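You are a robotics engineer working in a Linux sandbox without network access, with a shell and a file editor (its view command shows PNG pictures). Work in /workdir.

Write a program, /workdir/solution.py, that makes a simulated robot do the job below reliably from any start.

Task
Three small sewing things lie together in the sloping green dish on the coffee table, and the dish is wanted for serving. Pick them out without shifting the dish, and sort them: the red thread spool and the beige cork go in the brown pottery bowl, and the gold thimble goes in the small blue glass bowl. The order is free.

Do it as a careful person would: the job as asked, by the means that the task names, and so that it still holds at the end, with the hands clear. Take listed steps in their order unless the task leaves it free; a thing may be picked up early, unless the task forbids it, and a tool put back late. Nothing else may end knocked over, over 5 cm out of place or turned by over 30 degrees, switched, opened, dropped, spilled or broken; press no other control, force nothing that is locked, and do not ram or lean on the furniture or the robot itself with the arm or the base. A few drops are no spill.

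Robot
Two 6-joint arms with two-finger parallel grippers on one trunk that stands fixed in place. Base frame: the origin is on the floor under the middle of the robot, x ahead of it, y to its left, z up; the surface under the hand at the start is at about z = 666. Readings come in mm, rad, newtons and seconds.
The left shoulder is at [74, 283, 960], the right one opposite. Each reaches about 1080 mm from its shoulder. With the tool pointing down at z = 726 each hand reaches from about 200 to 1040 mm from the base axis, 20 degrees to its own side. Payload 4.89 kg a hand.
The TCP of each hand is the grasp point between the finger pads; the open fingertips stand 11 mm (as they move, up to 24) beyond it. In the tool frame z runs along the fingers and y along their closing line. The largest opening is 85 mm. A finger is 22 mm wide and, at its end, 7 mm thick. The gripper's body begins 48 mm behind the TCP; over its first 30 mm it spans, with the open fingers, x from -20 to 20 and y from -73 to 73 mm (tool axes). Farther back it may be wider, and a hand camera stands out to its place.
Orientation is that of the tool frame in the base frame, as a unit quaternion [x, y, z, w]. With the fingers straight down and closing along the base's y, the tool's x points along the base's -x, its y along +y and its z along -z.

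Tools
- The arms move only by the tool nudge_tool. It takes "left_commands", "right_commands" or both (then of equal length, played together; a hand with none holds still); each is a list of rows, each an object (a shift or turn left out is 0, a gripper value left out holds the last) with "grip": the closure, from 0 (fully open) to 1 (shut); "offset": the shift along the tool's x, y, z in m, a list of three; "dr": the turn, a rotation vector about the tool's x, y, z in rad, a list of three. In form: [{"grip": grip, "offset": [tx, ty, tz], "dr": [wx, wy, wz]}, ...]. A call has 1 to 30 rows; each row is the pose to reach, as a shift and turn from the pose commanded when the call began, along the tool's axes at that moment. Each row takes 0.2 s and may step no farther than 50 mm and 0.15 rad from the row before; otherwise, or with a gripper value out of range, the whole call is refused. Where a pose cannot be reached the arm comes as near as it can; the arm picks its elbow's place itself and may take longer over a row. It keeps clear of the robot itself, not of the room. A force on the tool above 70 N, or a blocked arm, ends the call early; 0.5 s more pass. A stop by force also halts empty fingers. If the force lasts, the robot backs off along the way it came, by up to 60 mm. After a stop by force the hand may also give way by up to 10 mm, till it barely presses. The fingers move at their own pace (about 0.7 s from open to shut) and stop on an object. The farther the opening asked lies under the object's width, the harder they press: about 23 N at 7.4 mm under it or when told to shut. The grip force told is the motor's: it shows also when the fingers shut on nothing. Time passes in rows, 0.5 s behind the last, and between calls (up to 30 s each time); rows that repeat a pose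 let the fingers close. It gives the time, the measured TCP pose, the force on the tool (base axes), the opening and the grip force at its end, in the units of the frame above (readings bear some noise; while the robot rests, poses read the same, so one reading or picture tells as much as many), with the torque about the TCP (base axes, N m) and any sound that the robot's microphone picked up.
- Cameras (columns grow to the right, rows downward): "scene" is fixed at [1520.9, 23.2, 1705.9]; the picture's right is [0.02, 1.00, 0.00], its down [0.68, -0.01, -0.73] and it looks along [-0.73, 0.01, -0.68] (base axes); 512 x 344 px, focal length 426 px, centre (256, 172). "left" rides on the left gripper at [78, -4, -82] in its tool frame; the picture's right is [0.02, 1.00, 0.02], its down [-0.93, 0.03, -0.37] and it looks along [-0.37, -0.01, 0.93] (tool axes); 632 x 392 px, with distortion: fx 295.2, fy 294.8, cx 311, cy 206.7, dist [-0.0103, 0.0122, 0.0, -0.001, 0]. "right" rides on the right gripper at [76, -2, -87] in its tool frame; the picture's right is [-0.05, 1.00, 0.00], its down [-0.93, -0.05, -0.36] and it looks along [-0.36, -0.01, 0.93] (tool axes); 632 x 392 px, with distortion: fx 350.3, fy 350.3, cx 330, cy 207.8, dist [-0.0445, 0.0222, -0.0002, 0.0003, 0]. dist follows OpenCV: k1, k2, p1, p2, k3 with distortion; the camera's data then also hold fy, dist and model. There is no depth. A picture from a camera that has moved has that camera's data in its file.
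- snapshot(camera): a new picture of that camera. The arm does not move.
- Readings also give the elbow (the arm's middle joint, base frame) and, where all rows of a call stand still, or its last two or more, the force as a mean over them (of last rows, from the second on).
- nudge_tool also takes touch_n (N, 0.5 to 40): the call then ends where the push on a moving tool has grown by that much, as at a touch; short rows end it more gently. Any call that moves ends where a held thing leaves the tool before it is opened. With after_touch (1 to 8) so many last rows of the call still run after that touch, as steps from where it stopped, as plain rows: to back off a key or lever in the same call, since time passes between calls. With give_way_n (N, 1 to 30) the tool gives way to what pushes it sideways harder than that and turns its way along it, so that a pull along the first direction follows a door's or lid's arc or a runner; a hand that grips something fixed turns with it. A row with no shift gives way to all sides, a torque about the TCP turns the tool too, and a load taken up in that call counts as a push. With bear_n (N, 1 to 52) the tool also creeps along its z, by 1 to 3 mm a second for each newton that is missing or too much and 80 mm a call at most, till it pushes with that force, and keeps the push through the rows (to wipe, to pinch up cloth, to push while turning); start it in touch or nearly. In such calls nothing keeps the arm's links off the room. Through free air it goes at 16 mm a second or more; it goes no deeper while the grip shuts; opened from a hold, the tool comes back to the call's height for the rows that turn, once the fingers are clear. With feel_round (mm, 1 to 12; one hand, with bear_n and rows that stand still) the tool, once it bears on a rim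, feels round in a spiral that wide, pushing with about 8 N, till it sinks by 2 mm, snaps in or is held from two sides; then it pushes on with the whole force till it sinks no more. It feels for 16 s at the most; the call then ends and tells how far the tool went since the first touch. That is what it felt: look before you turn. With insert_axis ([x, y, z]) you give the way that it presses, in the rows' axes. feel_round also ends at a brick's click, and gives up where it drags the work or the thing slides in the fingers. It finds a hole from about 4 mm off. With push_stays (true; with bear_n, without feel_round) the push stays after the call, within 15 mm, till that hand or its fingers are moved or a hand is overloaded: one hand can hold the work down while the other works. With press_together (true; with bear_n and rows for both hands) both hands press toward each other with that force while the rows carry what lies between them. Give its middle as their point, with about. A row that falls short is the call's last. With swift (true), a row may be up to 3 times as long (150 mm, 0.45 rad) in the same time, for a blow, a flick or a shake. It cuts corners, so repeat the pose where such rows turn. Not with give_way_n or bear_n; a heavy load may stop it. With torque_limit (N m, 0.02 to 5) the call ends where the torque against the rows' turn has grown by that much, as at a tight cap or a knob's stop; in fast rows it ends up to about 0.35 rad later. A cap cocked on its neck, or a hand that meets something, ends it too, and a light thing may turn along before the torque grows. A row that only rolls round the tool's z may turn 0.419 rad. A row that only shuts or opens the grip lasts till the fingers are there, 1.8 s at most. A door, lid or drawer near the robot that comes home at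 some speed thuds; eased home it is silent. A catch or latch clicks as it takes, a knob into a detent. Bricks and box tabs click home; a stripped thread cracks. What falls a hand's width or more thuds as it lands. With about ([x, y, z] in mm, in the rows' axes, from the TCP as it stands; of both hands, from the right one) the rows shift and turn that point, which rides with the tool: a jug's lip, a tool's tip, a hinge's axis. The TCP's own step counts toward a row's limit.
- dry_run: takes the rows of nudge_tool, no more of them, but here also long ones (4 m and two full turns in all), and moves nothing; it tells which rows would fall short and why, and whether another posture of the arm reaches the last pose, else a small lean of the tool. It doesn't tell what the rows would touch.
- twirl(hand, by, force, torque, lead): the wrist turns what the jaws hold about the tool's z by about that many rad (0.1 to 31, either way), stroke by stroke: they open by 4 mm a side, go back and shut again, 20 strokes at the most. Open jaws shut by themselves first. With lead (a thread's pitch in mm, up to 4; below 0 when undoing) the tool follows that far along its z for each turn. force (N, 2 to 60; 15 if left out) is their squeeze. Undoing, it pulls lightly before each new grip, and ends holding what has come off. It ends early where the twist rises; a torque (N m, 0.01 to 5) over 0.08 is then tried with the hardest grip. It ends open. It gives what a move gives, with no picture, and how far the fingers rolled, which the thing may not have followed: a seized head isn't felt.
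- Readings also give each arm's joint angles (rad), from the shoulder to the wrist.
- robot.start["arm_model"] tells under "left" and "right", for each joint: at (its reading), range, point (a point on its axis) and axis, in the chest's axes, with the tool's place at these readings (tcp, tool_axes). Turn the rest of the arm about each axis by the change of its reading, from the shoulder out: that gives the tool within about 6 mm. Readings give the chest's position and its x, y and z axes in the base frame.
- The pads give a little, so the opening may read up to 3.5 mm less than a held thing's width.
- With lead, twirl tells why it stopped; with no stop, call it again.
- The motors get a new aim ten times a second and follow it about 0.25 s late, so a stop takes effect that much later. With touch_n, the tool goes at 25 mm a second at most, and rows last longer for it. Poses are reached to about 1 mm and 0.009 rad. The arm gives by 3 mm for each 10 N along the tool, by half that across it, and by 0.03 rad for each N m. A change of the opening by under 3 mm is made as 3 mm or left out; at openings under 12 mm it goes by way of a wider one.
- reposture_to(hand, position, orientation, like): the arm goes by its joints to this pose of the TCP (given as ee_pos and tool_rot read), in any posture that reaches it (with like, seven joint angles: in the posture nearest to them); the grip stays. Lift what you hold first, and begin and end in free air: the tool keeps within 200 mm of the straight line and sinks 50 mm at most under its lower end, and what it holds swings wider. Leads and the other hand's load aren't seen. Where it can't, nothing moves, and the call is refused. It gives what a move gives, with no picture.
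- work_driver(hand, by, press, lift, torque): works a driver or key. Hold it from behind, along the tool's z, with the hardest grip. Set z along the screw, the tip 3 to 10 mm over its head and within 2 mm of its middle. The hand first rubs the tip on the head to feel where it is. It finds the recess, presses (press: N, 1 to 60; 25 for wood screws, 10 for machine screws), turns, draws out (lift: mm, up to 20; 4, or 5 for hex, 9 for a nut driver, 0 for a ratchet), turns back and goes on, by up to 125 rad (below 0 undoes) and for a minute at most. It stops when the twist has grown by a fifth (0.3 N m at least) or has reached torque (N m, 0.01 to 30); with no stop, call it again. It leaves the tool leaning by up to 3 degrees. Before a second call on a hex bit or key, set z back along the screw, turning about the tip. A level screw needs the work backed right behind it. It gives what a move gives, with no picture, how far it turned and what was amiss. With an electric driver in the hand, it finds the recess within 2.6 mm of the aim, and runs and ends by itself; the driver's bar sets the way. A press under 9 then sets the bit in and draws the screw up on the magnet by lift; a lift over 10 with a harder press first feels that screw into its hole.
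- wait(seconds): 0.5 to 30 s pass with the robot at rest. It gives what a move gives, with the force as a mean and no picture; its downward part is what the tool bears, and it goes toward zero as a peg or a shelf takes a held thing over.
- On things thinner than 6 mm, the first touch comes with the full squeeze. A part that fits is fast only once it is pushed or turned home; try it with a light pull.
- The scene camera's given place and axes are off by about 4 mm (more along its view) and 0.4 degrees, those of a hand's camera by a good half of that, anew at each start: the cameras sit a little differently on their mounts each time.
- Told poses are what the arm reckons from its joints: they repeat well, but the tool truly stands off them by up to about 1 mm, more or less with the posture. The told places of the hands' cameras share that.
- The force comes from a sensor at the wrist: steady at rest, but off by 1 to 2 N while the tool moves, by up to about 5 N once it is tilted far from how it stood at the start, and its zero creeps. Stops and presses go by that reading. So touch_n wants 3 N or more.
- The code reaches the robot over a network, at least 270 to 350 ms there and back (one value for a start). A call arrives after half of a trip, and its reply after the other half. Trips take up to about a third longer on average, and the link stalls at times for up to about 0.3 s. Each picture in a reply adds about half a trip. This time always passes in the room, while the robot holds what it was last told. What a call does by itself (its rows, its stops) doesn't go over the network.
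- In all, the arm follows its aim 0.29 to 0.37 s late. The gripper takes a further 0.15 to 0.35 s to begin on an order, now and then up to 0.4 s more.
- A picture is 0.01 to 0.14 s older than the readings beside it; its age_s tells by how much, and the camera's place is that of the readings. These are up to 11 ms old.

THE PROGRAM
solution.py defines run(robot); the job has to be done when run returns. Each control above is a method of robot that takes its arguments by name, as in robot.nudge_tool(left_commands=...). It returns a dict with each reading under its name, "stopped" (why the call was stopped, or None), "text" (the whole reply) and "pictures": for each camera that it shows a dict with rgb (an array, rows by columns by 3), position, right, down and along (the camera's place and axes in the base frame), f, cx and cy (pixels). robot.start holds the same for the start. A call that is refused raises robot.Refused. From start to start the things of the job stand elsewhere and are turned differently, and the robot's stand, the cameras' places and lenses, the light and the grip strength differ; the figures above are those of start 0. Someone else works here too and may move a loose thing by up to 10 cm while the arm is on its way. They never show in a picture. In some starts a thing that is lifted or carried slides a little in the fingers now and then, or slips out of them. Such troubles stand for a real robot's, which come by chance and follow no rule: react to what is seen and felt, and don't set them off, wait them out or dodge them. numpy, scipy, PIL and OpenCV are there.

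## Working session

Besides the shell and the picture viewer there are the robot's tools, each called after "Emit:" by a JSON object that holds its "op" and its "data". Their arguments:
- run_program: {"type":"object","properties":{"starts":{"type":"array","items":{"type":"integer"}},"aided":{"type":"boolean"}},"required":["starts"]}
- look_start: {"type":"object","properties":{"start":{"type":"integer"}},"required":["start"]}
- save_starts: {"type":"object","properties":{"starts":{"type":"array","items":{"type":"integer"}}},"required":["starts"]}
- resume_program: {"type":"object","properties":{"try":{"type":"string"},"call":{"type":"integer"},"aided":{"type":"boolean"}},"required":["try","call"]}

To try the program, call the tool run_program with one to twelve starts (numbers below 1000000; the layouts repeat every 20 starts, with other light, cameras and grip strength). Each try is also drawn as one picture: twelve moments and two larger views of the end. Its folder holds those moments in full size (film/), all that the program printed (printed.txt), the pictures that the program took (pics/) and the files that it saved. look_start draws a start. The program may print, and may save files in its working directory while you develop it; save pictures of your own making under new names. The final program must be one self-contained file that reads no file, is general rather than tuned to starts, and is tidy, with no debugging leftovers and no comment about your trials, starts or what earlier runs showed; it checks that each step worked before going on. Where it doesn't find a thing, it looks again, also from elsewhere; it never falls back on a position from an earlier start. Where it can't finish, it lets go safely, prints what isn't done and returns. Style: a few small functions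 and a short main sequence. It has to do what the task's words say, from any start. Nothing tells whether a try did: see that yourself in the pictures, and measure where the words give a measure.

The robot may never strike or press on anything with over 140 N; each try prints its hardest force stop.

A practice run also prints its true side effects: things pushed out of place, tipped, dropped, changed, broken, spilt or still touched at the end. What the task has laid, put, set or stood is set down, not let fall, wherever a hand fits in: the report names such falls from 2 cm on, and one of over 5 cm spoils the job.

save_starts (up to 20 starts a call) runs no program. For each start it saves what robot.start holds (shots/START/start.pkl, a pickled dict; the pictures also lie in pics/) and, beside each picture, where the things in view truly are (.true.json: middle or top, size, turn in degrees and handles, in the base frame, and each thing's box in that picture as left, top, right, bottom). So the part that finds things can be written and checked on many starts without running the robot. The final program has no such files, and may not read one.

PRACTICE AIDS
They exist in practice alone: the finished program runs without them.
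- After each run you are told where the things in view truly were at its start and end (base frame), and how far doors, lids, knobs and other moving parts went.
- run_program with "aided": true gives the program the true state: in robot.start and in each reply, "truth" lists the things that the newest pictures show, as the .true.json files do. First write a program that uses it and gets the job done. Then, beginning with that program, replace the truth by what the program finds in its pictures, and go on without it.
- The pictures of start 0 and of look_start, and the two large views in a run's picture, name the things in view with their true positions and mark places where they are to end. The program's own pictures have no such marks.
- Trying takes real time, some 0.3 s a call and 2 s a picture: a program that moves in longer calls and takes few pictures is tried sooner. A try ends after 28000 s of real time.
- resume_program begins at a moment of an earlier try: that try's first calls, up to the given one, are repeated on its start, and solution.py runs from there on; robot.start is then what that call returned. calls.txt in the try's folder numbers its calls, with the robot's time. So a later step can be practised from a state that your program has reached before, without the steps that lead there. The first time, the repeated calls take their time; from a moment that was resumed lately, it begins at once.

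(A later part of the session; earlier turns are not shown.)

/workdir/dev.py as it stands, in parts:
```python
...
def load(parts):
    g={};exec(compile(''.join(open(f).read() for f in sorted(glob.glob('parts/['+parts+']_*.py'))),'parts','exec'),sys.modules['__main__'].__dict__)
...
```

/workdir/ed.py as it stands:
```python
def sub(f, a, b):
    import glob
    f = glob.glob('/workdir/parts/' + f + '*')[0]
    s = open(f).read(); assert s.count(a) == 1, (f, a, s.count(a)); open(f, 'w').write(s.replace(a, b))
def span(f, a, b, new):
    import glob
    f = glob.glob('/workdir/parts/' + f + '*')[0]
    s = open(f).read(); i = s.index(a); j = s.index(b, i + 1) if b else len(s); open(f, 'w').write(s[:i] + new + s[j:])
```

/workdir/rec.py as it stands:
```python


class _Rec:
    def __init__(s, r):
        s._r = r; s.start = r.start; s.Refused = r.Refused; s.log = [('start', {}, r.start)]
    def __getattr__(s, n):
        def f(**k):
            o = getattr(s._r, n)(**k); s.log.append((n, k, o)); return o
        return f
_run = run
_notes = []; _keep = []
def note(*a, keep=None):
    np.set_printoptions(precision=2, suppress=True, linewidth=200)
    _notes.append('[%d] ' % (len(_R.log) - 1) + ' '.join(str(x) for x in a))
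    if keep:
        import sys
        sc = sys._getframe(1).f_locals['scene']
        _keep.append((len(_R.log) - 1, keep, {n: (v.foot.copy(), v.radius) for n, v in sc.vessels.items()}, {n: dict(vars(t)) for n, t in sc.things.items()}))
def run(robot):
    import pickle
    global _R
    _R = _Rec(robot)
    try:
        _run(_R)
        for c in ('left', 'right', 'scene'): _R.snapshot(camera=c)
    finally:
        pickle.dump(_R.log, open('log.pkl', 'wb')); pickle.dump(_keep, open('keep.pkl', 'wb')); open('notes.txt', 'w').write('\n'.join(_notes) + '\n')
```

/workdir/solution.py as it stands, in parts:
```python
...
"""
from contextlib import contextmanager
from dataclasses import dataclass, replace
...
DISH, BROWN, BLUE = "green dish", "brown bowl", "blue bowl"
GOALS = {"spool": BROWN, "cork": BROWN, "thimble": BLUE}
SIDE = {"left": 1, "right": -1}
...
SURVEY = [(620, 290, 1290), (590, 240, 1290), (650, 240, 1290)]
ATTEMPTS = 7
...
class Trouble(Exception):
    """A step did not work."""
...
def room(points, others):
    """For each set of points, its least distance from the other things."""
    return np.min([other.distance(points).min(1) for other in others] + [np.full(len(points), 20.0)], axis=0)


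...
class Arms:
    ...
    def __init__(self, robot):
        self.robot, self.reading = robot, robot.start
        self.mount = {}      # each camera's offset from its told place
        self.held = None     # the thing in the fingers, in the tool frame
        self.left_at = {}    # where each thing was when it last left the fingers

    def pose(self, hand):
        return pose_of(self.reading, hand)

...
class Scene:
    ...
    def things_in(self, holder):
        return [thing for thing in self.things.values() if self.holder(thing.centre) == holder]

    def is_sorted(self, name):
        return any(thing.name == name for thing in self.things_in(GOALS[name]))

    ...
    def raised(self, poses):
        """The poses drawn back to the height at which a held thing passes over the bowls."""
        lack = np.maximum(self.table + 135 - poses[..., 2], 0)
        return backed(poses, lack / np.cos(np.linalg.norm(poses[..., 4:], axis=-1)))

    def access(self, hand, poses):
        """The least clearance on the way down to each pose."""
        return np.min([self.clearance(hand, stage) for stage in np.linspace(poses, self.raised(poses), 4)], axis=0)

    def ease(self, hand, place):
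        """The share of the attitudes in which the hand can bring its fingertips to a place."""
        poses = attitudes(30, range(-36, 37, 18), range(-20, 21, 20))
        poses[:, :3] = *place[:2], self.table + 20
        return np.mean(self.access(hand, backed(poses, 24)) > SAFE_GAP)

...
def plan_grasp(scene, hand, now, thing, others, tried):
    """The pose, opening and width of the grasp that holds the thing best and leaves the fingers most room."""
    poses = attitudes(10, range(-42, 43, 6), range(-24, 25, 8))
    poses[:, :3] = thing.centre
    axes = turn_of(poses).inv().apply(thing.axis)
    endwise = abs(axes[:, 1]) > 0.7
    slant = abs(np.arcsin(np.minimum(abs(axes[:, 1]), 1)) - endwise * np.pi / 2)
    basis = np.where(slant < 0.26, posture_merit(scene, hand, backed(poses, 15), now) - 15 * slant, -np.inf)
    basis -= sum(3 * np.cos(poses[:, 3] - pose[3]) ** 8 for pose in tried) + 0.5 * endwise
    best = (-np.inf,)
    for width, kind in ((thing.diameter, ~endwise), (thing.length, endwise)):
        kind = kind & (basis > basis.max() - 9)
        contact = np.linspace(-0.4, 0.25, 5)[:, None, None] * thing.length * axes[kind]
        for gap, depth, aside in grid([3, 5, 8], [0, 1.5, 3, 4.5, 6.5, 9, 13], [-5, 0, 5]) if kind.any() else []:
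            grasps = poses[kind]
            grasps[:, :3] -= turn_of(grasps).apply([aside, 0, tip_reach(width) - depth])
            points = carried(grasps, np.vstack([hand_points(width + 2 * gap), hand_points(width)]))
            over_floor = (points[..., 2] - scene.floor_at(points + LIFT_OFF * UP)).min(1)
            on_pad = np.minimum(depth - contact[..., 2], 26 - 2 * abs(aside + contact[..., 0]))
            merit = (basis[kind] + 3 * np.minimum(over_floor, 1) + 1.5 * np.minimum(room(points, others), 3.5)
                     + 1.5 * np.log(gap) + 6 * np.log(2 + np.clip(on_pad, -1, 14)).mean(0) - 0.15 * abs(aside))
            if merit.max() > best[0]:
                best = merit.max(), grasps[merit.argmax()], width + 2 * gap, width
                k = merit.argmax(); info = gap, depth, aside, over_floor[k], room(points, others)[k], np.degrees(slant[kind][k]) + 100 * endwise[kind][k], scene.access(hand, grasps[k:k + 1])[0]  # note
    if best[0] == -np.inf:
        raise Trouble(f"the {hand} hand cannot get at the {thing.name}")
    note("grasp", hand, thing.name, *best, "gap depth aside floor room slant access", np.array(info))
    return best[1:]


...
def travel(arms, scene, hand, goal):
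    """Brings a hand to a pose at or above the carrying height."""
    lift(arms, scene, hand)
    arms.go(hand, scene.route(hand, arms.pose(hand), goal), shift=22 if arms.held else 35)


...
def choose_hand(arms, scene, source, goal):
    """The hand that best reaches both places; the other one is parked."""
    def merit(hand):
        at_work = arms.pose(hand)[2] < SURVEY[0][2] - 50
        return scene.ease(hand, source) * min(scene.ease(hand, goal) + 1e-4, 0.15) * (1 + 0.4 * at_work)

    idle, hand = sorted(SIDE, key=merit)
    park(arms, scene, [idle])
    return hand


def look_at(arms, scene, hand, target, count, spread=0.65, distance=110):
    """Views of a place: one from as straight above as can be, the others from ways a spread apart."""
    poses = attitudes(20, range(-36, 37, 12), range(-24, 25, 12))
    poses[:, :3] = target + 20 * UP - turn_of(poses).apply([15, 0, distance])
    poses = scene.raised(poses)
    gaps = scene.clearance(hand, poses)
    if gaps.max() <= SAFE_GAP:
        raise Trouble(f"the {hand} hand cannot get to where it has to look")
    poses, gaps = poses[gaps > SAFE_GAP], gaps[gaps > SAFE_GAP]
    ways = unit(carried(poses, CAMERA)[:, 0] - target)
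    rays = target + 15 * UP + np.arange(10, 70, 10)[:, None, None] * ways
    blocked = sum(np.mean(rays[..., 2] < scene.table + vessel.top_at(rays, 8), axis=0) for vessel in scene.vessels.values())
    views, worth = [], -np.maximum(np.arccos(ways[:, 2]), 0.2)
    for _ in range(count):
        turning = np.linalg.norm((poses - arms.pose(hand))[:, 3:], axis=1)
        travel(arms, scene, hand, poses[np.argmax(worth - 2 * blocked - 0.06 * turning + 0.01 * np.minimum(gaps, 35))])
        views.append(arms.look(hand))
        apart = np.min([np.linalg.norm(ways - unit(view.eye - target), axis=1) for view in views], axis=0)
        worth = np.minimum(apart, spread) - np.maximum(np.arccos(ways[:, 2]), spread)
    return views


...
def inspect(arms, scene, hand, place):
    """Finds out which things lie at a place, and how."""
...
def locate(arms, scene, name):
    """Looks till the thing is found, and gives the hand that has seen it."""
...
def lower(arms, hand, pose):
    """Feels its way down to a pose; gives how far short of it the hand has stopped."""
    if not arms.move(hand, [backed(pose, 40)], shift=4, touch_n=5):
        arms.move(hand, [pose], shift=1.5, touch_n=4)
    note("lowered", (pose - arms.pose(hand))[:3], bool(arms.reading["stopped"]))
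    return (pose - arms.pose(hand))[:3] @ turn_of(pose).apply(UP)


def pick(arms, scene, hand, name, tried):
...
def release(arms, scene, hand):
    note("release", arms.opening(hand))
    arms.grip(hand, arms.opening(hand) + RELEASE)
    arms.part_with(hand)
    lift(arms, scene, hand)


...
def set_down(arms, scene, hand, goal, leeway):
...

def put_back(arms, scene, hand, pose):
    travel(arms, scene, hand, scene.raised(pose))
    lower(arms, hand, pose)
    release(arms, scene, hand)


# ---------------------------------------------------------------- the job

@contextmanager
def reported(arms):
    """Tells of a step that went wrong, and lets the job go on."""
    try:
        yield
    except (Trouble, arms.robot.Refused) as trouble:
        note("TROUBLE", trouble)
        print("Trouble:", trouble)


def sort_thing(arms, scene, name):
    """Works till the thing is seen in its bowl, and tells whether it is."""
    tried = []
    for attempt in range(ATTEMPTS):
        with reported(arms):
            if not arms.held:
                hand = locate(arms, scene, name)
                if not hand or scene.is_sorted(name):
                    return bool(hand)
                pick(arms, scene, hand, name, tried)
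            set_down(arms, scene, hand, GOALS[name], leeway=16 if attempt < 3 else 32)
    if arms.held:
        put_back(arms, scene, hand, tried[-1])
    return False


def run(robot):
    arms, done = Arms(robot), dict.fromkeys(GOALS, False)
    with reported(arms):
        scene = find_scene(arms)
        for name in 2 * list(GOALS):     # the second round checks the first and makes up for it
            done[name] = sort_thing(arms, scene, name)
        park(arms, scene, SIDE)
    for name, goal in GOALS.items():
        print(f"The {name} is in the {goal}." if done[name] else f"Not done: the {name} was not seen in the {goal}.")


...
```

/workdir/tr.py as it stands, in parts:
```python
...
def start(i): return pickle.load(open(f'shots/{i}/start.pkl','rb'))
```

```bash
cd /workdir && python - <<'EOF'
import pickle,numpy as np,glob
for r in sorted(glob.glob('runs/016_*')):
    L=pickle.load(open(r+'/log.pkl','rb'));s=''
    for l in open(r+'/notes.txt'):
        if ' gripped ' in l:
            j=int(l[1:l.index(']')]);h=list(L[j][1])[0].split('_')[0]
            s+=' | %d '%j+' '.join(str(np.round(L[k][2][h+'_wrist_force']).astype(int)).replace('  ',' ') for k in (j-1,j,j+1))
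    print(r[-3:],s)
EOF
```

```text
200  | 28 [0 0 1] [0 1 1] [0 0 1] | 99 [0 1 2] [0 1 4] [0 1 0] | 114 [0 0 1] [0 1 2] [0 0 1]
202  | 28 [-1 0 2] [-1 0 1] [-1 1 1] | 57 [-2 -2 3] [-2 0 3] [-1 0 0] | 72 [ 0 -1 0] [ 0 -1 0] [ 0 -1 -1] | 101 [-1 -1 1] [-1 0 2] [-2 0 0]
204  | 30 [0 0 0] [0 0 2] [0 0 0] | 60 [-1 0 0] [-1 0 0] [-1 0 -1] | 90 [0 0 1] [0 0 1] [0 0 0]
206  | 28 [-1 -1 1] [ 0 -1 1] [ 0 -1 0] | 57 [-1 0 0] [-1 0 0] [-1 -1 0] | 86 [ 0 -2 1] [ 0 -2 2] [ 0 -2 1]
213  | 28 [ 1 0 -1] [ 2 -1 1] [ 2 0 -2] | 59 [ 1 0 -1] [ 2 0 -1] [ 1 0 -2] | 116 [-1 -1 1] [-1 -1 0] [-1 -1 0]
215  | 28 [0 0 4] [0 0 0] [1 0 0] | 58 [ 1 -1 1] [ 1 -1 1] [ 0 -1 0] | 87 [0 0 1] [0 0 2] [1 1 0]
216  | 28 [-1 1 0] [-1 1 0] [0 1 0] | 57 [-1 1 0] [-1 1 0] [-1 0 -1] | 86 [-1 -1 1] [-1 0 0] [-1 0 0] | 125 [-2 0 1] [-1 0 2] [-1 0 0]
217  | 28 [1 2 0] [1 1 0] [ 1 1 -1] | 57 [1 1 0] [1 0 1] [1 0 0] | 86 [0 2 0] [-1 2 0] [ 0 2 -1]
218  | 28 [ 0 -1 0] [ 0 -1 0] [ 0 -1 -2] | 57 [ 0 -1 0] [ 0 -1 1] [-1 -1 0] | 86 [0 0 0] [ 0 -1 0] [-1 0 -1]
219  | 28 [ 0 -1 2] [ 0 -1 1] [ 0 -1 1] | 57 [ 0 -1 1] [ 0 -1 1] [0 0 0] | 86 [-1 -1 2] [ 0 -1 2] [ 0 -1 2] | 147 [-1 0 2] [0 1 1] [0 2 0]
```

```bash
cd /workdir && python - <<'EOF'
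from ed import *
sub('e','''            merit = (basis[kind] + 3 * np.minimum(over_floor, 1) + 1.5 * np.minimum(room(points, others), 3.5)
''','''            merit = (basis[kind] + np.interp(over_floor, [-99, 1, 5], [-300, 0, 2.6]) + 1.5 * np.minimum(room(points, others), 3.5)
''')
sub('a','from contextlib import','from collections import Counter\nfrom contextlib import')
sub('d','''        self.mount = {}      # each camera's offset from its told place
        self.held = None     # the thing in the fingers, in the tool frame
        self.left_at = {}    # where each thing was when it last left the fingers
''','''        self.mount = {}             # each camera's offset from its told place
        self.held = None            # the thing in the fingers, in the tool frame
        self.left_at = {}           # where each thing was when it last left the fingers
        self.at_work = None         # the hand that was chosen last
        self.setbacks = Counter()   # how many steps each hand has failed with the present thing
''')
sub('f','''        at_work = arms.pose(hand)[2] < SURVEY[0][2] - 50
        return scene.ease(hand, source) * min(scene.ease(hand, goal) + 1e-4, 0.15) * (1 + 0.4 * at_work)

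    idle, hand = sorted(SIDE, key=merit)
    park(arms, scene, [idle])
    return hand
''','''        favour = (1.4 if hand == arms.at_work else 1) * 0.4 ** max(arms.setbacks[hand] - 1, 0)
        return favour * scene.ease(hand, source) * min(scene.ease(hand, goal) + 1e-4, 0.15)

    idle, arms.at_work = sorted(SIDE, key=merit)
    park(arms, scene, [idle])
    return arms.at_work
''')
sub('f','''    for _ in range(count):
        turning = np.linalg.norm((poses - arms.pose(hand))[:, 3:], axis=1)
        travel(arms, scene, hand, poses[np.argmax(worth - 2 * blocked - 0.06 * turning + 0.01 * np.minimum(gaps, 35))])
''','''    variety = np.random.default_rng(int(arms.reading["time_s"])).random(len(poses))
    basis = 0.01 * np.minimum(gaps, 35) - 2 * blocked + 0.05 * variety
    for _ in range(count):
        turning = np.linalg.norm((poses - arms.pose(hand))[:, 3:], axis=1)
        travel(arms, scene, hand, poses[np.argmax(basis + worth - 0.06 * turning)])
''')
span('f','def put_back(','\n\n# ---------------------------------------------------------------- the job','''def put_back(arms, scene, hand, pose):
    """Sets the held thing down where it was taken or, if there is no way there, below the hand."""
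    with reported(arms):
        travel(arms, scene, hand, scene.raised(pose))
    with reported(arms):
        if arms.held:
            lower(arms, hand, arms.pose(hand) + pose - scene.raised(pose))
            release(arms, scene, hand)
''')
sub('f','''        print("Trouble:", trouble)
''','''        print("Trouble:", trouble)
        arms.setbacks[arms.at_work] += 1
''')
span('f','def sort_thing(','def run(','''def sort_thing(arms, scene, name):
    """Works till the thing is seen in its bowl, and tells whether it is."""
    tried = []
    arms.setbacks.clear()
    for attempt in range(ATTEMPTS):
        with reported(arms):
            if not arms.held:
                hand = locate(arms, scene, name)
                if not hand or scene.is_sorted(name):
                    return bool(hand)
                pick(arms, scene, hand, name, tried)
            set_down(arms, scene, hand, GOALS[name], leeway=16 if attempt < 2 else 32)
    if arms.held:
        put_back(arms, scene, hand, tried[-1])
    return False


''')
sub('f','done[name] = sort_thing(arms, scene, name)','done[name] = not arms.held and sort_thing(arms, scene, name)')
EOF
cat > inj2.py <<'EOF'


import random
_rnd = random.Random()
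def _sh(d):
    a = _rnd.random() * 6.283
    return d * np.array([np.cos(a), np.sin(a), 0])
_fs, _fv, _psd = find_scene, find_vessels, plan_set_down
_once = set()
def find_vessels(views):
    if 'v' not in _once and _rnd.random() < .5:
        _once.add('v'); raise Trouble('injected: not seen')
    return _fv(views)
def find_scene(arms):
    _rnd.seed(int(arms.robot.start['left_ee_pos'][0] * 10))
    sc = _fs(arms)
    for v in sc.vessels.values(): v.foot = v.foot + _sh(100 if v.name != DISH else 50)
    note('TROUBLE injected', [v.foot for v in sc.vessels.values()])
    return sc
def plan_set_down(scene, hand, now, held, opening, vessel):
    p = _psd(scene, hand, now, held, opening, vessel)
    if held.name not in _once:
        _once.add(held.name)
        for _ in range(20):
            d = _sh(30 + 70 * _rnd.random()); q = p + np.r_[d, 0, 0, 0]
            if scene.access(hand, q[None])[0] > 20:
                for t in scene.things_in(vessel.name): t.centre = t.centre + d
                vessel.foot = vessel.foot + d; note('TROUBLE injected', d); return q
    return p
EOF
python - <<'EOF'
s=open('/workdir/rec.py').read()
if 'extra' not in s:
    s=s.replace('''        _run(_R)
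''','''        global park
        _park = park
        def park(arms, scene, hands):
            import sys
            if sys._getframe(1).f_code.co_name == 'run':   # extra look into the empty dish
                with reported(arms):
                    th = scene.things; scene.things = {}
                    inspect(arms, scene, choose_hand(arms, scene, scene.vessels[DISH].foot, scene.vessels[DISH].foot), scene.vessels[DISH].foot); scene.things = th
            _park(arms, scene, hands)
        _run(_R)
''')
    open('/workdir/rec.py','w').write(s)
EOF
cat parts/*.py inj2.py rec.py > solution.py; python -c "import solution"
```

```text
(no output)
```

Emit:
{"op": "run_program", "data": {"starts": [200,221,223,225,227,237], "aided": true}}

```text
start 200: the program ran to its end; ended at 512 s after 223 calls; force stops 0; side effects: none; picture: runs/017_start200/film.png
truly, at the start (base frame, mm): thread spool middle [747.0, 155.0, 697.0], turned 174.0 degrees; porridge bowl middle [282.0, 216.0, 699.0], turned 104.0 degrees; cork middle [753.0, 190.0, 690.0], turned 176.0 degrees; thimble middle [729.0, 181.0, 683.0], turned 58.0 degrees; tea light bowl middle [904.0, -164.0, 695.0], turned -62.0 degrees; candlestick middle [448.0, 296.0, 762.0], turned 172.0 degrees; pebble middle [487.0, 201.0, 680.0], turned -92.0 degrees; table lamp middle [719.0, 394.0, 893.0], turned 176.0 degrees; pebble middle [594.0, 104.0, 680.0], turned -137.0 degrees; table lamp switch middle [763.0, 298.0, 737.0], turned to -0.0 degrees (shut 0.0, open 20.0); reading glasses middle [441.0, 538.0, 685.0], turned -86.0 degrees; glazed dish middle [748.0, 173.0, 690.0], turned 176.0 degrees
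truly, at the end (base frame, mm): thread spool middle [292.0, 231.0, 688.0], turned -129.0 degrees; porridge bowl middle [282.0, 216.0, 699.0], turned 104.0 degrees; cork middle [268.0, 193.0, 693.0], turned 164.0 degrees; thimble middle [898.0, -153.0, 683.0], turned 121.0 degrees; tea light bowl middle [904.0, -164.0, 695.0], turned -62.0 degrees
truly, parts that move: table lamp switch turns from 0 (shut) to 20 (open) degrees: -0 at the start, -0 to -0 on the way, -0 at the end
Trouble: injected: not seen
Trouble: the brown bowl is not where it was
Trouble: the brown bowl is not where it was
Trouble: the right hand did not get where it was sent: None
Trouble: the blue bowl is not where it was
The spool is in the brown bowl.
The cork is in the brown bowl.
The thimble is in the blue bowl.

start 221: the program ran to its end; ended at 486 s after 216 calls; force stops 0; side effects: none; picture: runs/017_start221/film.png
truly, at the start (base frame, mm): thread spool middle [782.0, -153.0, 700.0], turned 90.0 degrees; porridge bowl middle [371.0, -248.0, 702.0], turned 8.0 degrees; cork middle [818.0, -157.0, 693.0], turned 89.0 degrees; thimble middle [800.0, -134.0, 686.0], turned -174.0 degrees; tea light bowl middle [529.0, 222.0, 698.0], turned -138.0 degrees; glazed dish middle [800.0, -152.0, 694.0], turned 91.0 degrees; pebble middle [701.0, 0.0, 684.0], turned 91.0 degrees; candlestick middle [883.0, 159.0, 765.0], turned 76.0 degrees; pebble middle [796.0, 4.0, 684.0], turned -156.0 degrees
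truly, at the end (base frame, mm): thread spool middle [370.0, -231.0, 699.0], turned 15.0 degrees; porridge bowl middle [371.0, -248.0, 702.0], turned 8.0 degrees; cork middle [384.0, -271.0, 696.0], turned -138.0 degrees; thimble middle [533.0, 219.0, 686.0], turned -119.0 degrees; tea light bowl middle [529.0, 222.0, 698.0], turned -138.0 degrees
truly, parts that move: table lamp switch turns from 0 (shut) to 20 (open) degrees: -0 at the start, -0 to -0 on the way, -0 at the end
Trouble: the brown bowl is not where it was
Trouble: something is in the way in the brown bowl
Trouble: the brown bowl is not where it was
Trouble: the blue bowl is not where it was
The spool is in the brown bowl.
The cork is in the brown bowl.
The thimble is in the blue bowl.

start 223: the program ran to its end; ended at 500 s after 219 calls; force stops 0; side effects: none; picture: runs/017_start223/film.png
truly, at the start (base frame, mm): thread spool middle [754.0, -77.0, 637.0], turned 99.0 degrees; porridge bowl middle [601.0, 232.0, 635.0], turned -45.0 degrees; cork middle [778.0, -90.0, 627.0], turned 178.0 degrees; thimble middle [759.0, -63.0, 620.0], turned -157.0 degrees; tea light bowl middle [512.0, 4.0, 631.0], turned 18.0 degrees; glazed dish middle [761.0, -82.0, 628.0], turned 94.0 degrees; table lamp middle [954.0, -29.0, 811.0], turned 94.0 degrees; candlestick middle [818.0, 220.0, 689.0], turned 112.0 degrees; pebble middle [667.0, 42.0, 618.0], turned 75.0 degrees; pebble middle [754.0, 156.0, 618.0], turned 175.0 degrees
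truly, at the end (base frame, mm): thread spool middle [613.0, 236.0, 625.0], turned 60.0 degrees; porridge bowl middle [601.0, 232.0, 635.0], turned -45.0 degrees; cork middle [589.0, 211.0, 630.0], turned -101.0 degrees; thimble middle [508.0, 11.0, 620.0], turned -163.0 degrees; tea light bowl middle [512.0, 4.0, 631.0], turned 18.0 degrees
truly, parts that move: table lamp switch turns from 0 (shut) to 20 (open) degrees: -0 at the start, -0 to -0 on the way, -0 at the end
Trouble: the right hand did not get where it was sent: stopped in row 4 (right hand): the held thing left the tool; the commanded pose is now the measured one
Trouble: the spool has slipped out of the fingers
Trouble: the brown bowl is not where it was
Trouble: the brown bowl is not where it was
Trouble: the blue bowl is not where it was
The spool is in the brown bowl.
The cork is in the brown bowl.
The thimble is in the blue bowl.

start 225: the program ran to its end; ended at 458 s after 204 calls; force stops 0; side effects: none; picture: runs/017_start225/film.png
truly, at the start (base frame, mm): thread spool middle [821.0, 190.0, 703.0], turned 176.0 degrees; porridge bowl middle [878.0, -211.0, 705.0], turned 97.0 degrees; cork middle [819.0, 228.0, 695.0], turned -169.0 degrees; thimble middle [800.0, 213.0, 690.0], turned -122.0 degrees; tea light bowl middle [627.0, -68.0, 701.0], turned 85.0 degrees; candlestick middle [527.0, 328.0, 771.0], turned 167.0 degrees; table lamp middle [795.0, 429.0, 900.0], turned 176.0 degrees; pebble middle [590.0, 217.0, 686.0], turned -95.0 degrees; table lamp switch middle [838.0, 332.0, 744.0], turned to -0.0 degrees (shut 0.0, open 20.0); pebble middle [635.0, 132.0, 686.0], turned -130.0 degrees; glazed dish middle [822.0, 208.0, 696.0], turned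 176.0 degrees; reading glasses middle [508.0, 516.0, 690.0], turned -98.0 degrees
truly, at the end (base frame, mm): thread spool middle [899.0, -214.0, 706.0], turned -113.0 degrees; porridge bowl middle [878.0, -212.0, 705.0], turned 97.0 degrees; cork middle [856.0, -223.0, 698.0], turned 136.0 degrees; thimble middle [628.0, -66.0, 690.0], turned -117.0 degrees; tea light bowl middle [627.0, -68.0, 701.0], turned 85.0 degrees
truly, parts that move: table lamp switch turns from 0 (shut) to 20 (open) degrees: -0 at the start, -0 to -0 on the way, -0 at the end
Trouble: the brown bowl is not where it was
Trouble: the brown bowl is not where it was
Trouble: the blue bowl is not where it was
The spool is in the brown bowl.
The cork is in the brown bowl.
The thimble is in the blue bowl.

start 227: the program ran to its end; ended at 445 s after 203 calls; force stops 0; side effects: none; picture: runs/017_start227/film.png
truly, at the start (base frame, mm): thread spool middle [743.0, -114.0, 628.0], turned 98.0 degrees; porridge bowl middle [482.0, -135.0, 626.0], turned 134.0 degrees; cork middle [777.0, -118.0, 618.0], turned 85.0 degrees; thimble middle [769.0, -96.0, 613.0], turned 154.0 degrees; tea light bowl middle [451.0, 128.0, 623.0], turned -41.0 degrees; candlestick middle [845.0, 168.0, 681.0], turned 117.0 degrees; pebble middle [776.0, 118.0, 609.0], turned -153.0 degrees; pebble middle [716.0, 22.0, 609.0], turned 98.0 degrees; glazed dish middle [760.0, -110.0, 619.0], turned 94.0 degrees; table lamp middle [951.0, -60.0, 799.0], turned 94.0 degrees; table lamp switch middle [871.0, -109.0, 661.0], turned to -0.0 degrees (shut 0.0, open 20.0)
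truly, at the end (base frame, mm): thread spool middle [486.0, -120.0, 616.0], turned 87.0 degrees; porridge bowl middle [482.0, -136.0, 626.0], turned 132.0 degrees; cork middle [480.0, -155.0, 617.0], turned 52.0 degrees; thimble middle [446.0, 135.0, 613.0], turned 79.0 degrees; tea light bowl middle [451.0, 128.0, 623.0], turned -41.0 degrees
truly, parts that move: table lamp switch turns from 0 (shut) to 20 (open) degrees: -0 at the start, -0 to -0 on the way, -0 at the end
Trouble: the brown bowl is not where it was
Trouble: the brown bowl is not where it was
Trouble: the blue bowl is not where it was
The spool is in the brown bowl.
The cork is in the brown bowl.
The thimble is in the blue bowl.

start 237: the program ran to its end; ended at 496 s after 220 calls; force stops 0; side effects: none; picture: runs/017_start237/film.png
truly, at the start (base frame, mm): thread spool middle [489.0, -148.0, 690.0], turned 0.0 degrees; porridge bowl middle [752.0, 197.0, 692.0], turned 104.0 degrees; cork middle [482.0, -183.0, 683.0], turned 5.0 degrees; thimble middle [505.0, -169.0, 677.0], turned 93.0 degrees; tea light bowl middle [968.0, -46.0, 688.0], turned 175.0 degrees; table lamp switch middle [484.0, -290.0, 731.0], turned to -0.0 degrees (shut 0.0, open 20.0); glazed dish middle [490.0, -166.0, 684.0], turned 0.0 degrees; table lamp middle [534.0, -382.0, 886.0], turned 0.0 degrees; pebble middle [647.0, -70.0, 673.0], turned 24.0 degrees; pebble middle [676.0, -124.0, 673.0], turned 61.0 degrees
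truly, at the end (base frame, mm): thread spool middle [771.0, 200.0, 689.0], turned -71.0 degrees; porridge bowl middle [752.0, 198.0, 692.0], turned 104.0 degrees; cork middle [731.0, 200.0, 683.0], turned 115.0 degrees; thimble middle [969.0, -53.0, 680.0], turned -86.0 degrees; tea light bowl middle [968.0, -46.0, 688.0], turned 175.0 degrees
truly, parts that move: table lamp switch turns from 0 (shut) to 20 (open) degrees: -0 at the start, -0 to -0 on the way, -0 at the end
Trouble: injected: not seen
Trouble: the brown bowl is not where it was
Trouble: the brown bowl is not where it was
Trouble: the blue bowl is not where it was
The spool is in the brown bowl.
The cork is in the brown bowl.
The thimble is in the blue bowl.
```

```bash
cd /workdir; python rep.py runs/017_* | grep -v -e injected | sed 's/TROUBLE the .* bowl is not where it was/mv/' | cut -c1-330; sed -n '/gripped/,/inspect None/p' runs/017_start223/notes.txt | head -12 | sed 's/np.float64//g' | cut -c1-250
```

```text
== runs/017_start200 224 glazed dish 1mm 0deg@218
   47:gr s0.47/1 c0.71/1 t0.72/0 | 69:br | 85:br | 98:br s0.66/1 | 104:gr c0.82/1 t0.69/2 | 118:br s0.55/2 | 133:br s0.62/2 | 147:br s0.68/2 c0.40/7 | 154:gr t0.74/1 | 173:bl | 185:bl | 196:bl t0.58/1 | 202:br s0.69/3 c0.45/2 | 208:br s0.69/2 c0.41/7 | 212:bl t0.53/1 | 218:gr
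   47 r spool lean34 gdafrsa 8. 13. -5. 8.2 3.4 0.6 43.6 grip 29.6/30.2 > lean0 fall 0. free 20.
   ![71] mv > lean0 fall 0. free 20. c1.4 touch-4.0 c1.4 rel 29.1
   104 r cork lean26 gdafrsa 5. 9. 5. 3.2 3.1 0.1 32.6 grip 26.5/28.2 > lean0 fall 0. free 7.6
   ![120] mv
   ![127] TROUBLE the right hand did not get where it was sent: None > lean0 fall 0. free 7.1 c1.5 touch-8.1 c3.2 rel 25.2
   154 r thimble lean21 gdafrsa 8. 1.5 5. 0.1 20. 100.4 27.8 grip 23.7/24.5 > lean0 fall 0.5 free 20.
   ![175] mv > lean0 fall 0.5 free 20. c0.0 touch-4.2 c2.8 rel 23.7
== runs/017_start221 217 glazed dish 0mm 0deg@212
   30:gr s0.43/2 c0.81/1 t0.31/2 | 52:br | 68:br | 79:br | 93:br s0.43/2 | 100:gr c0.83/1 t0.45/1 | 114:br s0.42/1 | 130:br s0.42/3 | 143:br s0.41/2 c0.33/6 | 149:gr t0.42/1 | 167:bl | 179:bl | 190:bl t0.32/2 | 196:br s0.42/2 c0.33/4 | 202:br s0.43/2 c0.31/4 | 206:bl t0.25/2 | 212:gr
   30 r spool lean16 gdafrsa 8. 13. 0. 4.0 4.0 6.9 33.6 grip 28.9/30.0 > lean0 fall 0. free 20.
   ![54] mv > lean0 fall 0. free 20. c1.8 touch-26.2
   ![72] TROUBLE something is in the way in the brown bowl > lean0 fall 0. free 20. c1.4 touch-26.1 c1.4 rel 28.9
   100 r cork lean29 gdafrsa 5. 13. 5. 1.1 4.6 0.8 36.5 grip 26.5/28.3 > lean6 fall 1.4 free 7.9
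   ![116] mv > lean0 fall 1.5 free 8.1 c1.4 touch-4.4 c1.0 rel 25.8
   149 r thimble lean29 gdafrsa 8. 4.5 5. 1.1 20. 5.5 23.5 grip 17.7/19.0 > lean0 fall 2.3 free 20.
   ![169] mv > lean0 fall 2.3 free 20. c0.4 touch-8.1 c1.7 rel 16.0
== runs/017_start223 220 glazed dish 0mm 0deg@215
   30:gr s0.49/4 c0.48/2 t0.32/6 | 46:gr s0.54/3 c0.61/1 t0.28/1 | 68:br | 84:br | 97:br s0.63/1 | 103:gr c0.72/1 t0.35/1 | 117:br s0.63/2 | 133:br s0.60/1 | 146:br s0.66/1 c0.36/7 | 152:gr t0.42/1 | 170:bl | 182:bl | 193:bl t0.46/1 | 199:br s0.61/1 c0.29/8 | 205:br s0.68/1 c0.39/5 | 209:bl t0.47/1 | 215:gr
   30 r spool lean35 gdafrsa 5. 6.5 -5. 1.6 3.2 113.1 19.2 grip 45.6/40.8
   ![38] stopped stopped in row 4 right hand: the held thing left the tool; the commanded pose is now the measured one 32.7 [-1.0 0.3 -1.3]
   ![38] TROUBLE the right hand did not get where it was sent: stopped in row 4 right hand: the held thing left the tool; the commanded pose is now the measured one
   ![39] TROUBLE the spool has slipped out of the fingers
   46 l spool lean23 gdafrsa 3. 9. 5. 0.9 2.0 111.2 33.2 grip 40.8/40.5 > lean6 fall 1.9 free 20.
   ![70] mv > lean6 fall 1.9 free 20. c0.6 touch-10.3 c0.6 rel 40.5
   103 l cork lean24 gdafrsa 5. 9. 0. 2.0 4.5 0.9 23.0 grip 23.5/25.3 > lean0 fall 3.1 free 6.
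   ![119] mv > lean0 fall 3.1 free 6.1 c1.6 touch-5.0 c2.2 rel 22.7
   152 l thimble lean38 gdafrsa 3. 1.5 -5. 1.4 20. 3.9 30.5 grip 15.9/17.1 > lean6 fall 0.1 free 20.
   ![172] mv > lean6 fall 0.1 free 20. c2.2 c4.2 rel 15.7
== runs/017_start225 205 glazed dish 1mm -1deg@200; porridge bowl 1mm 0deg@204
   30:gr s0.44/2 c0.59/2 t0.48/2 | 52:br | 68:br | 81:br s0.44/1 | 87:gr c0.80/3 t0.43/3 | 101:br s0.55/2 | 117:br s0.42/2 | 130:br s0.54/3 c0.48/7 | 136:gr t0.44/3 | 155:bl | 167:bl | 178:bl t0.52/3 | 184:br s0.52/4 c0.48/8 | 190:br s0.47/3 c0.50/7 | 194:bl t0.47/3 | 200:gr
   30 r spool lean29 gdafrsa 8. 6.5 0. 6.4 3.3 2.7 60. grip 29.6/30.3 > lean0 fall 0. free 20.
   ![54] mv > lean0 fall 0. free 20. c1.4 touch-3.6 c1.4 rel 29.6
   87 r cork lean29 gdafrsa 8. 9. 5. 2.1 3.6 7.3 -99. grip 26.4/28.3 > lean6 fall 0.5 free 9.0
   ![103] mv > lean6 fall 0.0 free 8.2 c1.0 c1.0 rel 26.4
   136 r thimble lean18 gdafrsa 3. 1.5 5. 0.3 20. 107.8 22.5 touch-2.7 grip 22.4/23.1 > lean0 fall 0. free 20.
   ![157] mv > lean0 fall 0. free 20. c0.4 touch-2.6 c2.3 rel 22.4
== runs/017_start227 204 glazed dish 0mm 0deg@199; porridge bowl 1mm -2deg@203
   30:gr s0.46/1 c0.61/1 t0.63/2 | 52:br | 68:br | 81:br s0.64/1 | 87:gr c0.79/2 t0.77/2 | 101:br s0.62/1 | 117:br s0.63/1 | 130:br s0.67/2 c0.38/3 | 136:gr t0.54/2 | 154:bl | 166:bl | 177:bl t0.60/2 | 183:br s0.64/1 c0.31/3 | 189:br s0.64/1 c0.39/3 | 193:bl t0.59/2 | 199:gr
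   30 r spool lean31 gdafrsa 3. 13. 0. 3.6 3.6 1.7 60. grip 26.0/26.7 > lean0 fall 0. free 20.
   ![54] mv > lean0 fall 0. free 20. c1.5 touch-3.4 c1.5 rel 26.0
   87 r cork lean26 gdafrsa 8. 6.5 5. 1.1 3.6 7.1 31.5 grip 23.7/25.5 > lean29 fall 10.1 free 6.9
   ![103] mv > lean29 fall 10.1 free 6.3 c2.4 c1.6 rel 23.7
   136 r thimble lean26 gdafrsa 8. 6.5 5. 0.7 20. 1.6 20.8 grip 18.4/18.3 > lean0 fall 0.1 free 20.
   ![156] mv > lean0 fall 1.1 free 20. c2.0 touch-1.9 c4.0 rel 18.4
== runs/017_start237 221 glazed dish 0mm 0deg@216; porridge bowl 1mm 0deg@220
   47:gr s0.47/3 c0.68/2 t0.62/2 | 69:br | 85:br | 98:br s0.45/3 | 104:gr c0.80/2 t0.75/2 | 118:br s0.43/2 | 134:br s0.31/4 | 147:br s0.45/3 c0.29/0 | 153:gr t1.00/1 | 171:bl | 183:bl | 194:bl t0.73/1 | 200:br s0.43/1 c0.33/3 | 206:br s0.45/2 c0.34/2 | 210:bl t0.73/1 | 216:gr
   47 l spool lean17 gdafrsa 8. 6.5 0. 6.9 3.9 0.3 35.5 grip 29.7/29.5 > lean0 fall 0. free 20.
   ![71] mv > lean0 fall 0. free 20. c3.5 touch-3.9 c3.5 rel 29.7
   104 l cork lean24 gdafrsa 5. 9. 5. 3.3 4.3 0.8 34.8 grip 26.4/27.7 > lean11 fall 0. free 6.8
   ![120] mv > lean11 fall 0. free 7.1 c2.8 touch-2.1 c11.2 rel 26.4
   153 l thimble lean29 gdafrsa 8. 4.5 5. 1.1 20. 8.0 24.2 grip 20.7/20.8 > lean24 fall 14.6 free 20.
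   ![173] mv > lean24 fall 14.6 free 20. c4.2 c25.4 rel 20.7
[36] gripped 45.6 40.80589968277601 [-0.8, 0.5, -0.8] 29.1
[38] stopped stopped in row 4 (right hand): the held thing left the tool; the commanded pose is now the measured one 32.7 [-1.0, 0.3, -1.3]
[38] TROUBLE the right hand did not get where it was sent: stopped in row 4 (right hand): the held thing left the tool; the commanded pose is now the measured one
[39] TROUBLE the spool has slipped out of the fingers
[46] vessel Vessel(name='green dish', foot=array([760.95, -82.25, 604.  ]), radius=(100.5), score=0.8410904407501221) shift 0.7071067811865275
[46] inspect green dish [760.95 -82.25 604.  ] ['spool', 'cork', 'thimble']
[46] found Thing(name='spool', centre=array([754.61, -80.99, 632.01]), axis=array([0.65, 0.64, 0.41]), diameter=(27.317687558273217), length=(40.591374033269304), score=(0.5436811734238909))
[46] found Thing(name='cork', centre=array([778.98, -90.66, 627.13]), axis=array([0.03, 0.06, 1.  ]), diameter=(25.354360808565886), length=(27.170719226283747), score=(0.6081580422575914))
[46] found Thing(name='thimble', centre=array([757.26, -63.06, 619.01]), axis=array([-0.01, -1.  , -0.04]), diameter=(17.272409276702547), length=(20.89068993813833), score=(0.27915969453816586))
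[46] grasp left spool 10.13438570979741 [752.75 -84.37 645.54  -0.7   -0.42  -0.01] 46.591374033269304 40.591374033269304 gap depth aside floor room slant access [  3.     9.     5.     0.9    2.03 111.23  33.28]
[51] lowered [ 0.35  0.13 -0.46] False
[52] gripped 40.8 40.591374033269304 [0.0, 1.2, 1.0] 28.7
```

```bash
cd /workdir && python - <<'EOF'
import pickle,numpy as np,cv2
from scipy.spatial.transform import Rotation as R
L=pickle.load(open('/workdir/runs/017_start221/log.pkl','rb'))
ims=[]
for j,(n,k,o) in enumerate(L):
    if 'time_s' in o: s=o
    if n=='snapshot' and 30<j<90:
        for t in o['truth']:
            if t['name']=='thread spool': print(j,t['centre'],R.from_quat(s['right_tool_rot']).inv().apply(np.subtract(t['centre'],s['right_ee_pos'])).round(),s['right_opening'])
        if j in(33,42,70,84): ims.append(o['pictures'][k['camera']]['rgb'][...,::-1])
ims+=[ims[0]*0]*(4-len(ims))
cv2.imwrite('/workdir/pics/o.png',np.vstack([np.hstack(ims[:2]),np.hstack(ims[2:4])]))
L=pickle.load(open('/workdir/runs/017_start200/log.pkl','rb'))
for j in (123,125,127,128): print(j,L[j][0],L[j][2].get('right_ee_pos'),L[j][2].get('right_joint angles'),L[j][2]['text'][:300].replace('\n',' / '))
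print(L[127][1]['right_commands'][-1])
EOF
grep -e 'found.*spool' -e 'grasp.*spool' runs/017_start221/notes.txt | head -2 | sed 's/np.float64//g' | cut -c1-250
```

```text
33 [782.0, -153.0, 700.0] [  1.  -1. 111.] 46.2
40 [513.0, -285.0, 796.0] [ 1.  0. 10.] 28.9
42 [469.0, -285.0, 795.0] [ 1. -0. 10.] 28.9
44 [474.0, -366.0, 795.0] [ 1.  0. 10.] 28.9
46 [411.0, -311.0, 894.0] [-0. -0. 12.] 28.9
48 [408.0, -262.0, 788.0] [-2. -0. 16.] 28.9
50 [464.0, -247.0, 787.0] [-2.  0. 20.] 28.9
52 [413.0, -292.0, 784.0] [-3.  0. 21.] 28.9
54 [352.0, -312.0, 783.0] [-4.  0. 21.] 28.9
56 [393.0, -312.0, 782.0] [-3.  0. 22.] 28.9
58 [372.0, -356.0, 784.0] [-4. -0. 22.] 28.9
60 [359.0, -311.0, 778.0] [-5.  0. 27.] 28.9
62 [418.0, -287.0, 881.0] [-6. -1. 29.] 28.9
64 [400.0, -273.0, 774.0] [-5.  0. 29.] 28.9
66 [416.0, -326.0, 777.0] [-6.  0. 29.] 28.9
68 [418.0, -282.0, 777.0] [-6. -0. 29.] 28.9
70 [371.0, -238.0, 772.0] [-6. -0. 33.] 28.9
75 [406.0, -273.0, 772.0] [-7. -0. 33.] 28.9
77 [405.0, -303.0, 772.0] [-7. -0. 33.] 28.9
79 [435.0, -315.0, 774.0] [-7.  0. 33.] 28.9
81 [374.0, -237.0, 771.0] [-6. -0. 33.] 28.9
84 [374.0, -238.0, 702.0] [-7. -0. 33.] 28.9
89 [370.0, -231.0, 699.0] [ -9. 283. 589.] 37.7
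123 nudge_tool [337.7, 175.0, 800.1] [0.86, 0.649, 0.0, 1.616, 2.159, 1.391, -0.543] time_s: 271.9 / left_ee_pos: [649.8, 239.6, 1289.7] / left_tool_rot: [0.709, 0.705, -0.002, 0.003] / left_wrist_force: [0.2, -0.3, 0.2] / left_torque: [0.05, 0.04, 0.0] / left_opening: 85.3 / left_grasp_force: 0.1 / left_joint angles: [0.075, 0.36, 0.0, 0.752, 1.115, 1.564, -1.501] / left_elbow: [208.9, 402.0, 1358
125 nudge_tool [284.8, 270.1, 799.1] [1.187, 1.133, 0.0, 0.686, 1.237, 1.927, -0.801] time_s: 275.2 / left_ee_pos: [649.9, 239.7, 1289.5] / left_tool_rot: [0.709, 0.705, -0.001, 0.003] / left_wrist_force: [0.2, -0.1, 0.5] / left_torque: [0.01, 0.03, -0.01] / left_opening: 85.3 / left_grasp_force: 0.1 / left_joint angles: [0.075, 0.361, 0.0, 0.752, 1.114, 1.566, -1.501] / left_elbow: [208.9, 402.0, 1
127 nudge_tool [266.8, 273.5, 819.7] [1.211, 1.037, 0.0, 0.817, 1.358, 1.923, -0.867] time_s: 277.0 / left_ee_pos: [649.9, 239.6, 1289.6] / left_tool_rot: [0.709, 0.705, -0.002, 0.003] / left_wrist_force: [0.1, -0.7, 0.2] / left_torque: [0.1, 0.02, -0.01] / left_opening: 85.3 / left_grasp_force: 0.1 / left_joint angles: [0.075, 0.361, 0.0, 0.75, 1.114, 1.564, -1.501] / left_elbow: [208.9, 402.0, 135
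128 nudge_tool [284.2, 264.5, 799.6] [1.089, 0.887, 0.0, 1.131, 1.73, 1.634, -1.002] time_s: 278.8 / left_ee_pos: [649.9, 239.8, 1289.6] / left_tool_rot: [0.709, 0.705, -0.002, 0.003] / left_wrist_force: [-0.2, 0.3, -0.3] / left_torque: [-0.04, -0.03, -0.01] / left_opening: 85.3 / left_grasp_force: 0.1 / left_joint angles: [0.075, 0.36, 0.0, 0.752, 1.115, 1.564, -1.501] / left_elbow: [208.9, 402.0,
{'offset': [0.0040493975198121765, 0.08433450517044774, -0.09097987730083176], 'dr': [0.3729558177836855, -0.18298634378012343, -0.2571659000003334]}
[30] found Thing(name='spool', centre=array([ 781.61, -152.66,  701.62]), axis=array([-0.09, -0.05,  0.99]), diameter=(30.001230657407056), length=(44.803026803663776), score=(0.4256054819745572))
[30] grasp right spool 18.49876102757534 [ 779.12 -155.07  711.31    0.35   -0.25   -0.24] 46.001230657407056 30.001230657407056 gap depth aside floor room slant access [ 8.   13.    0.    4.03  4.01  6.95 33.67]
```

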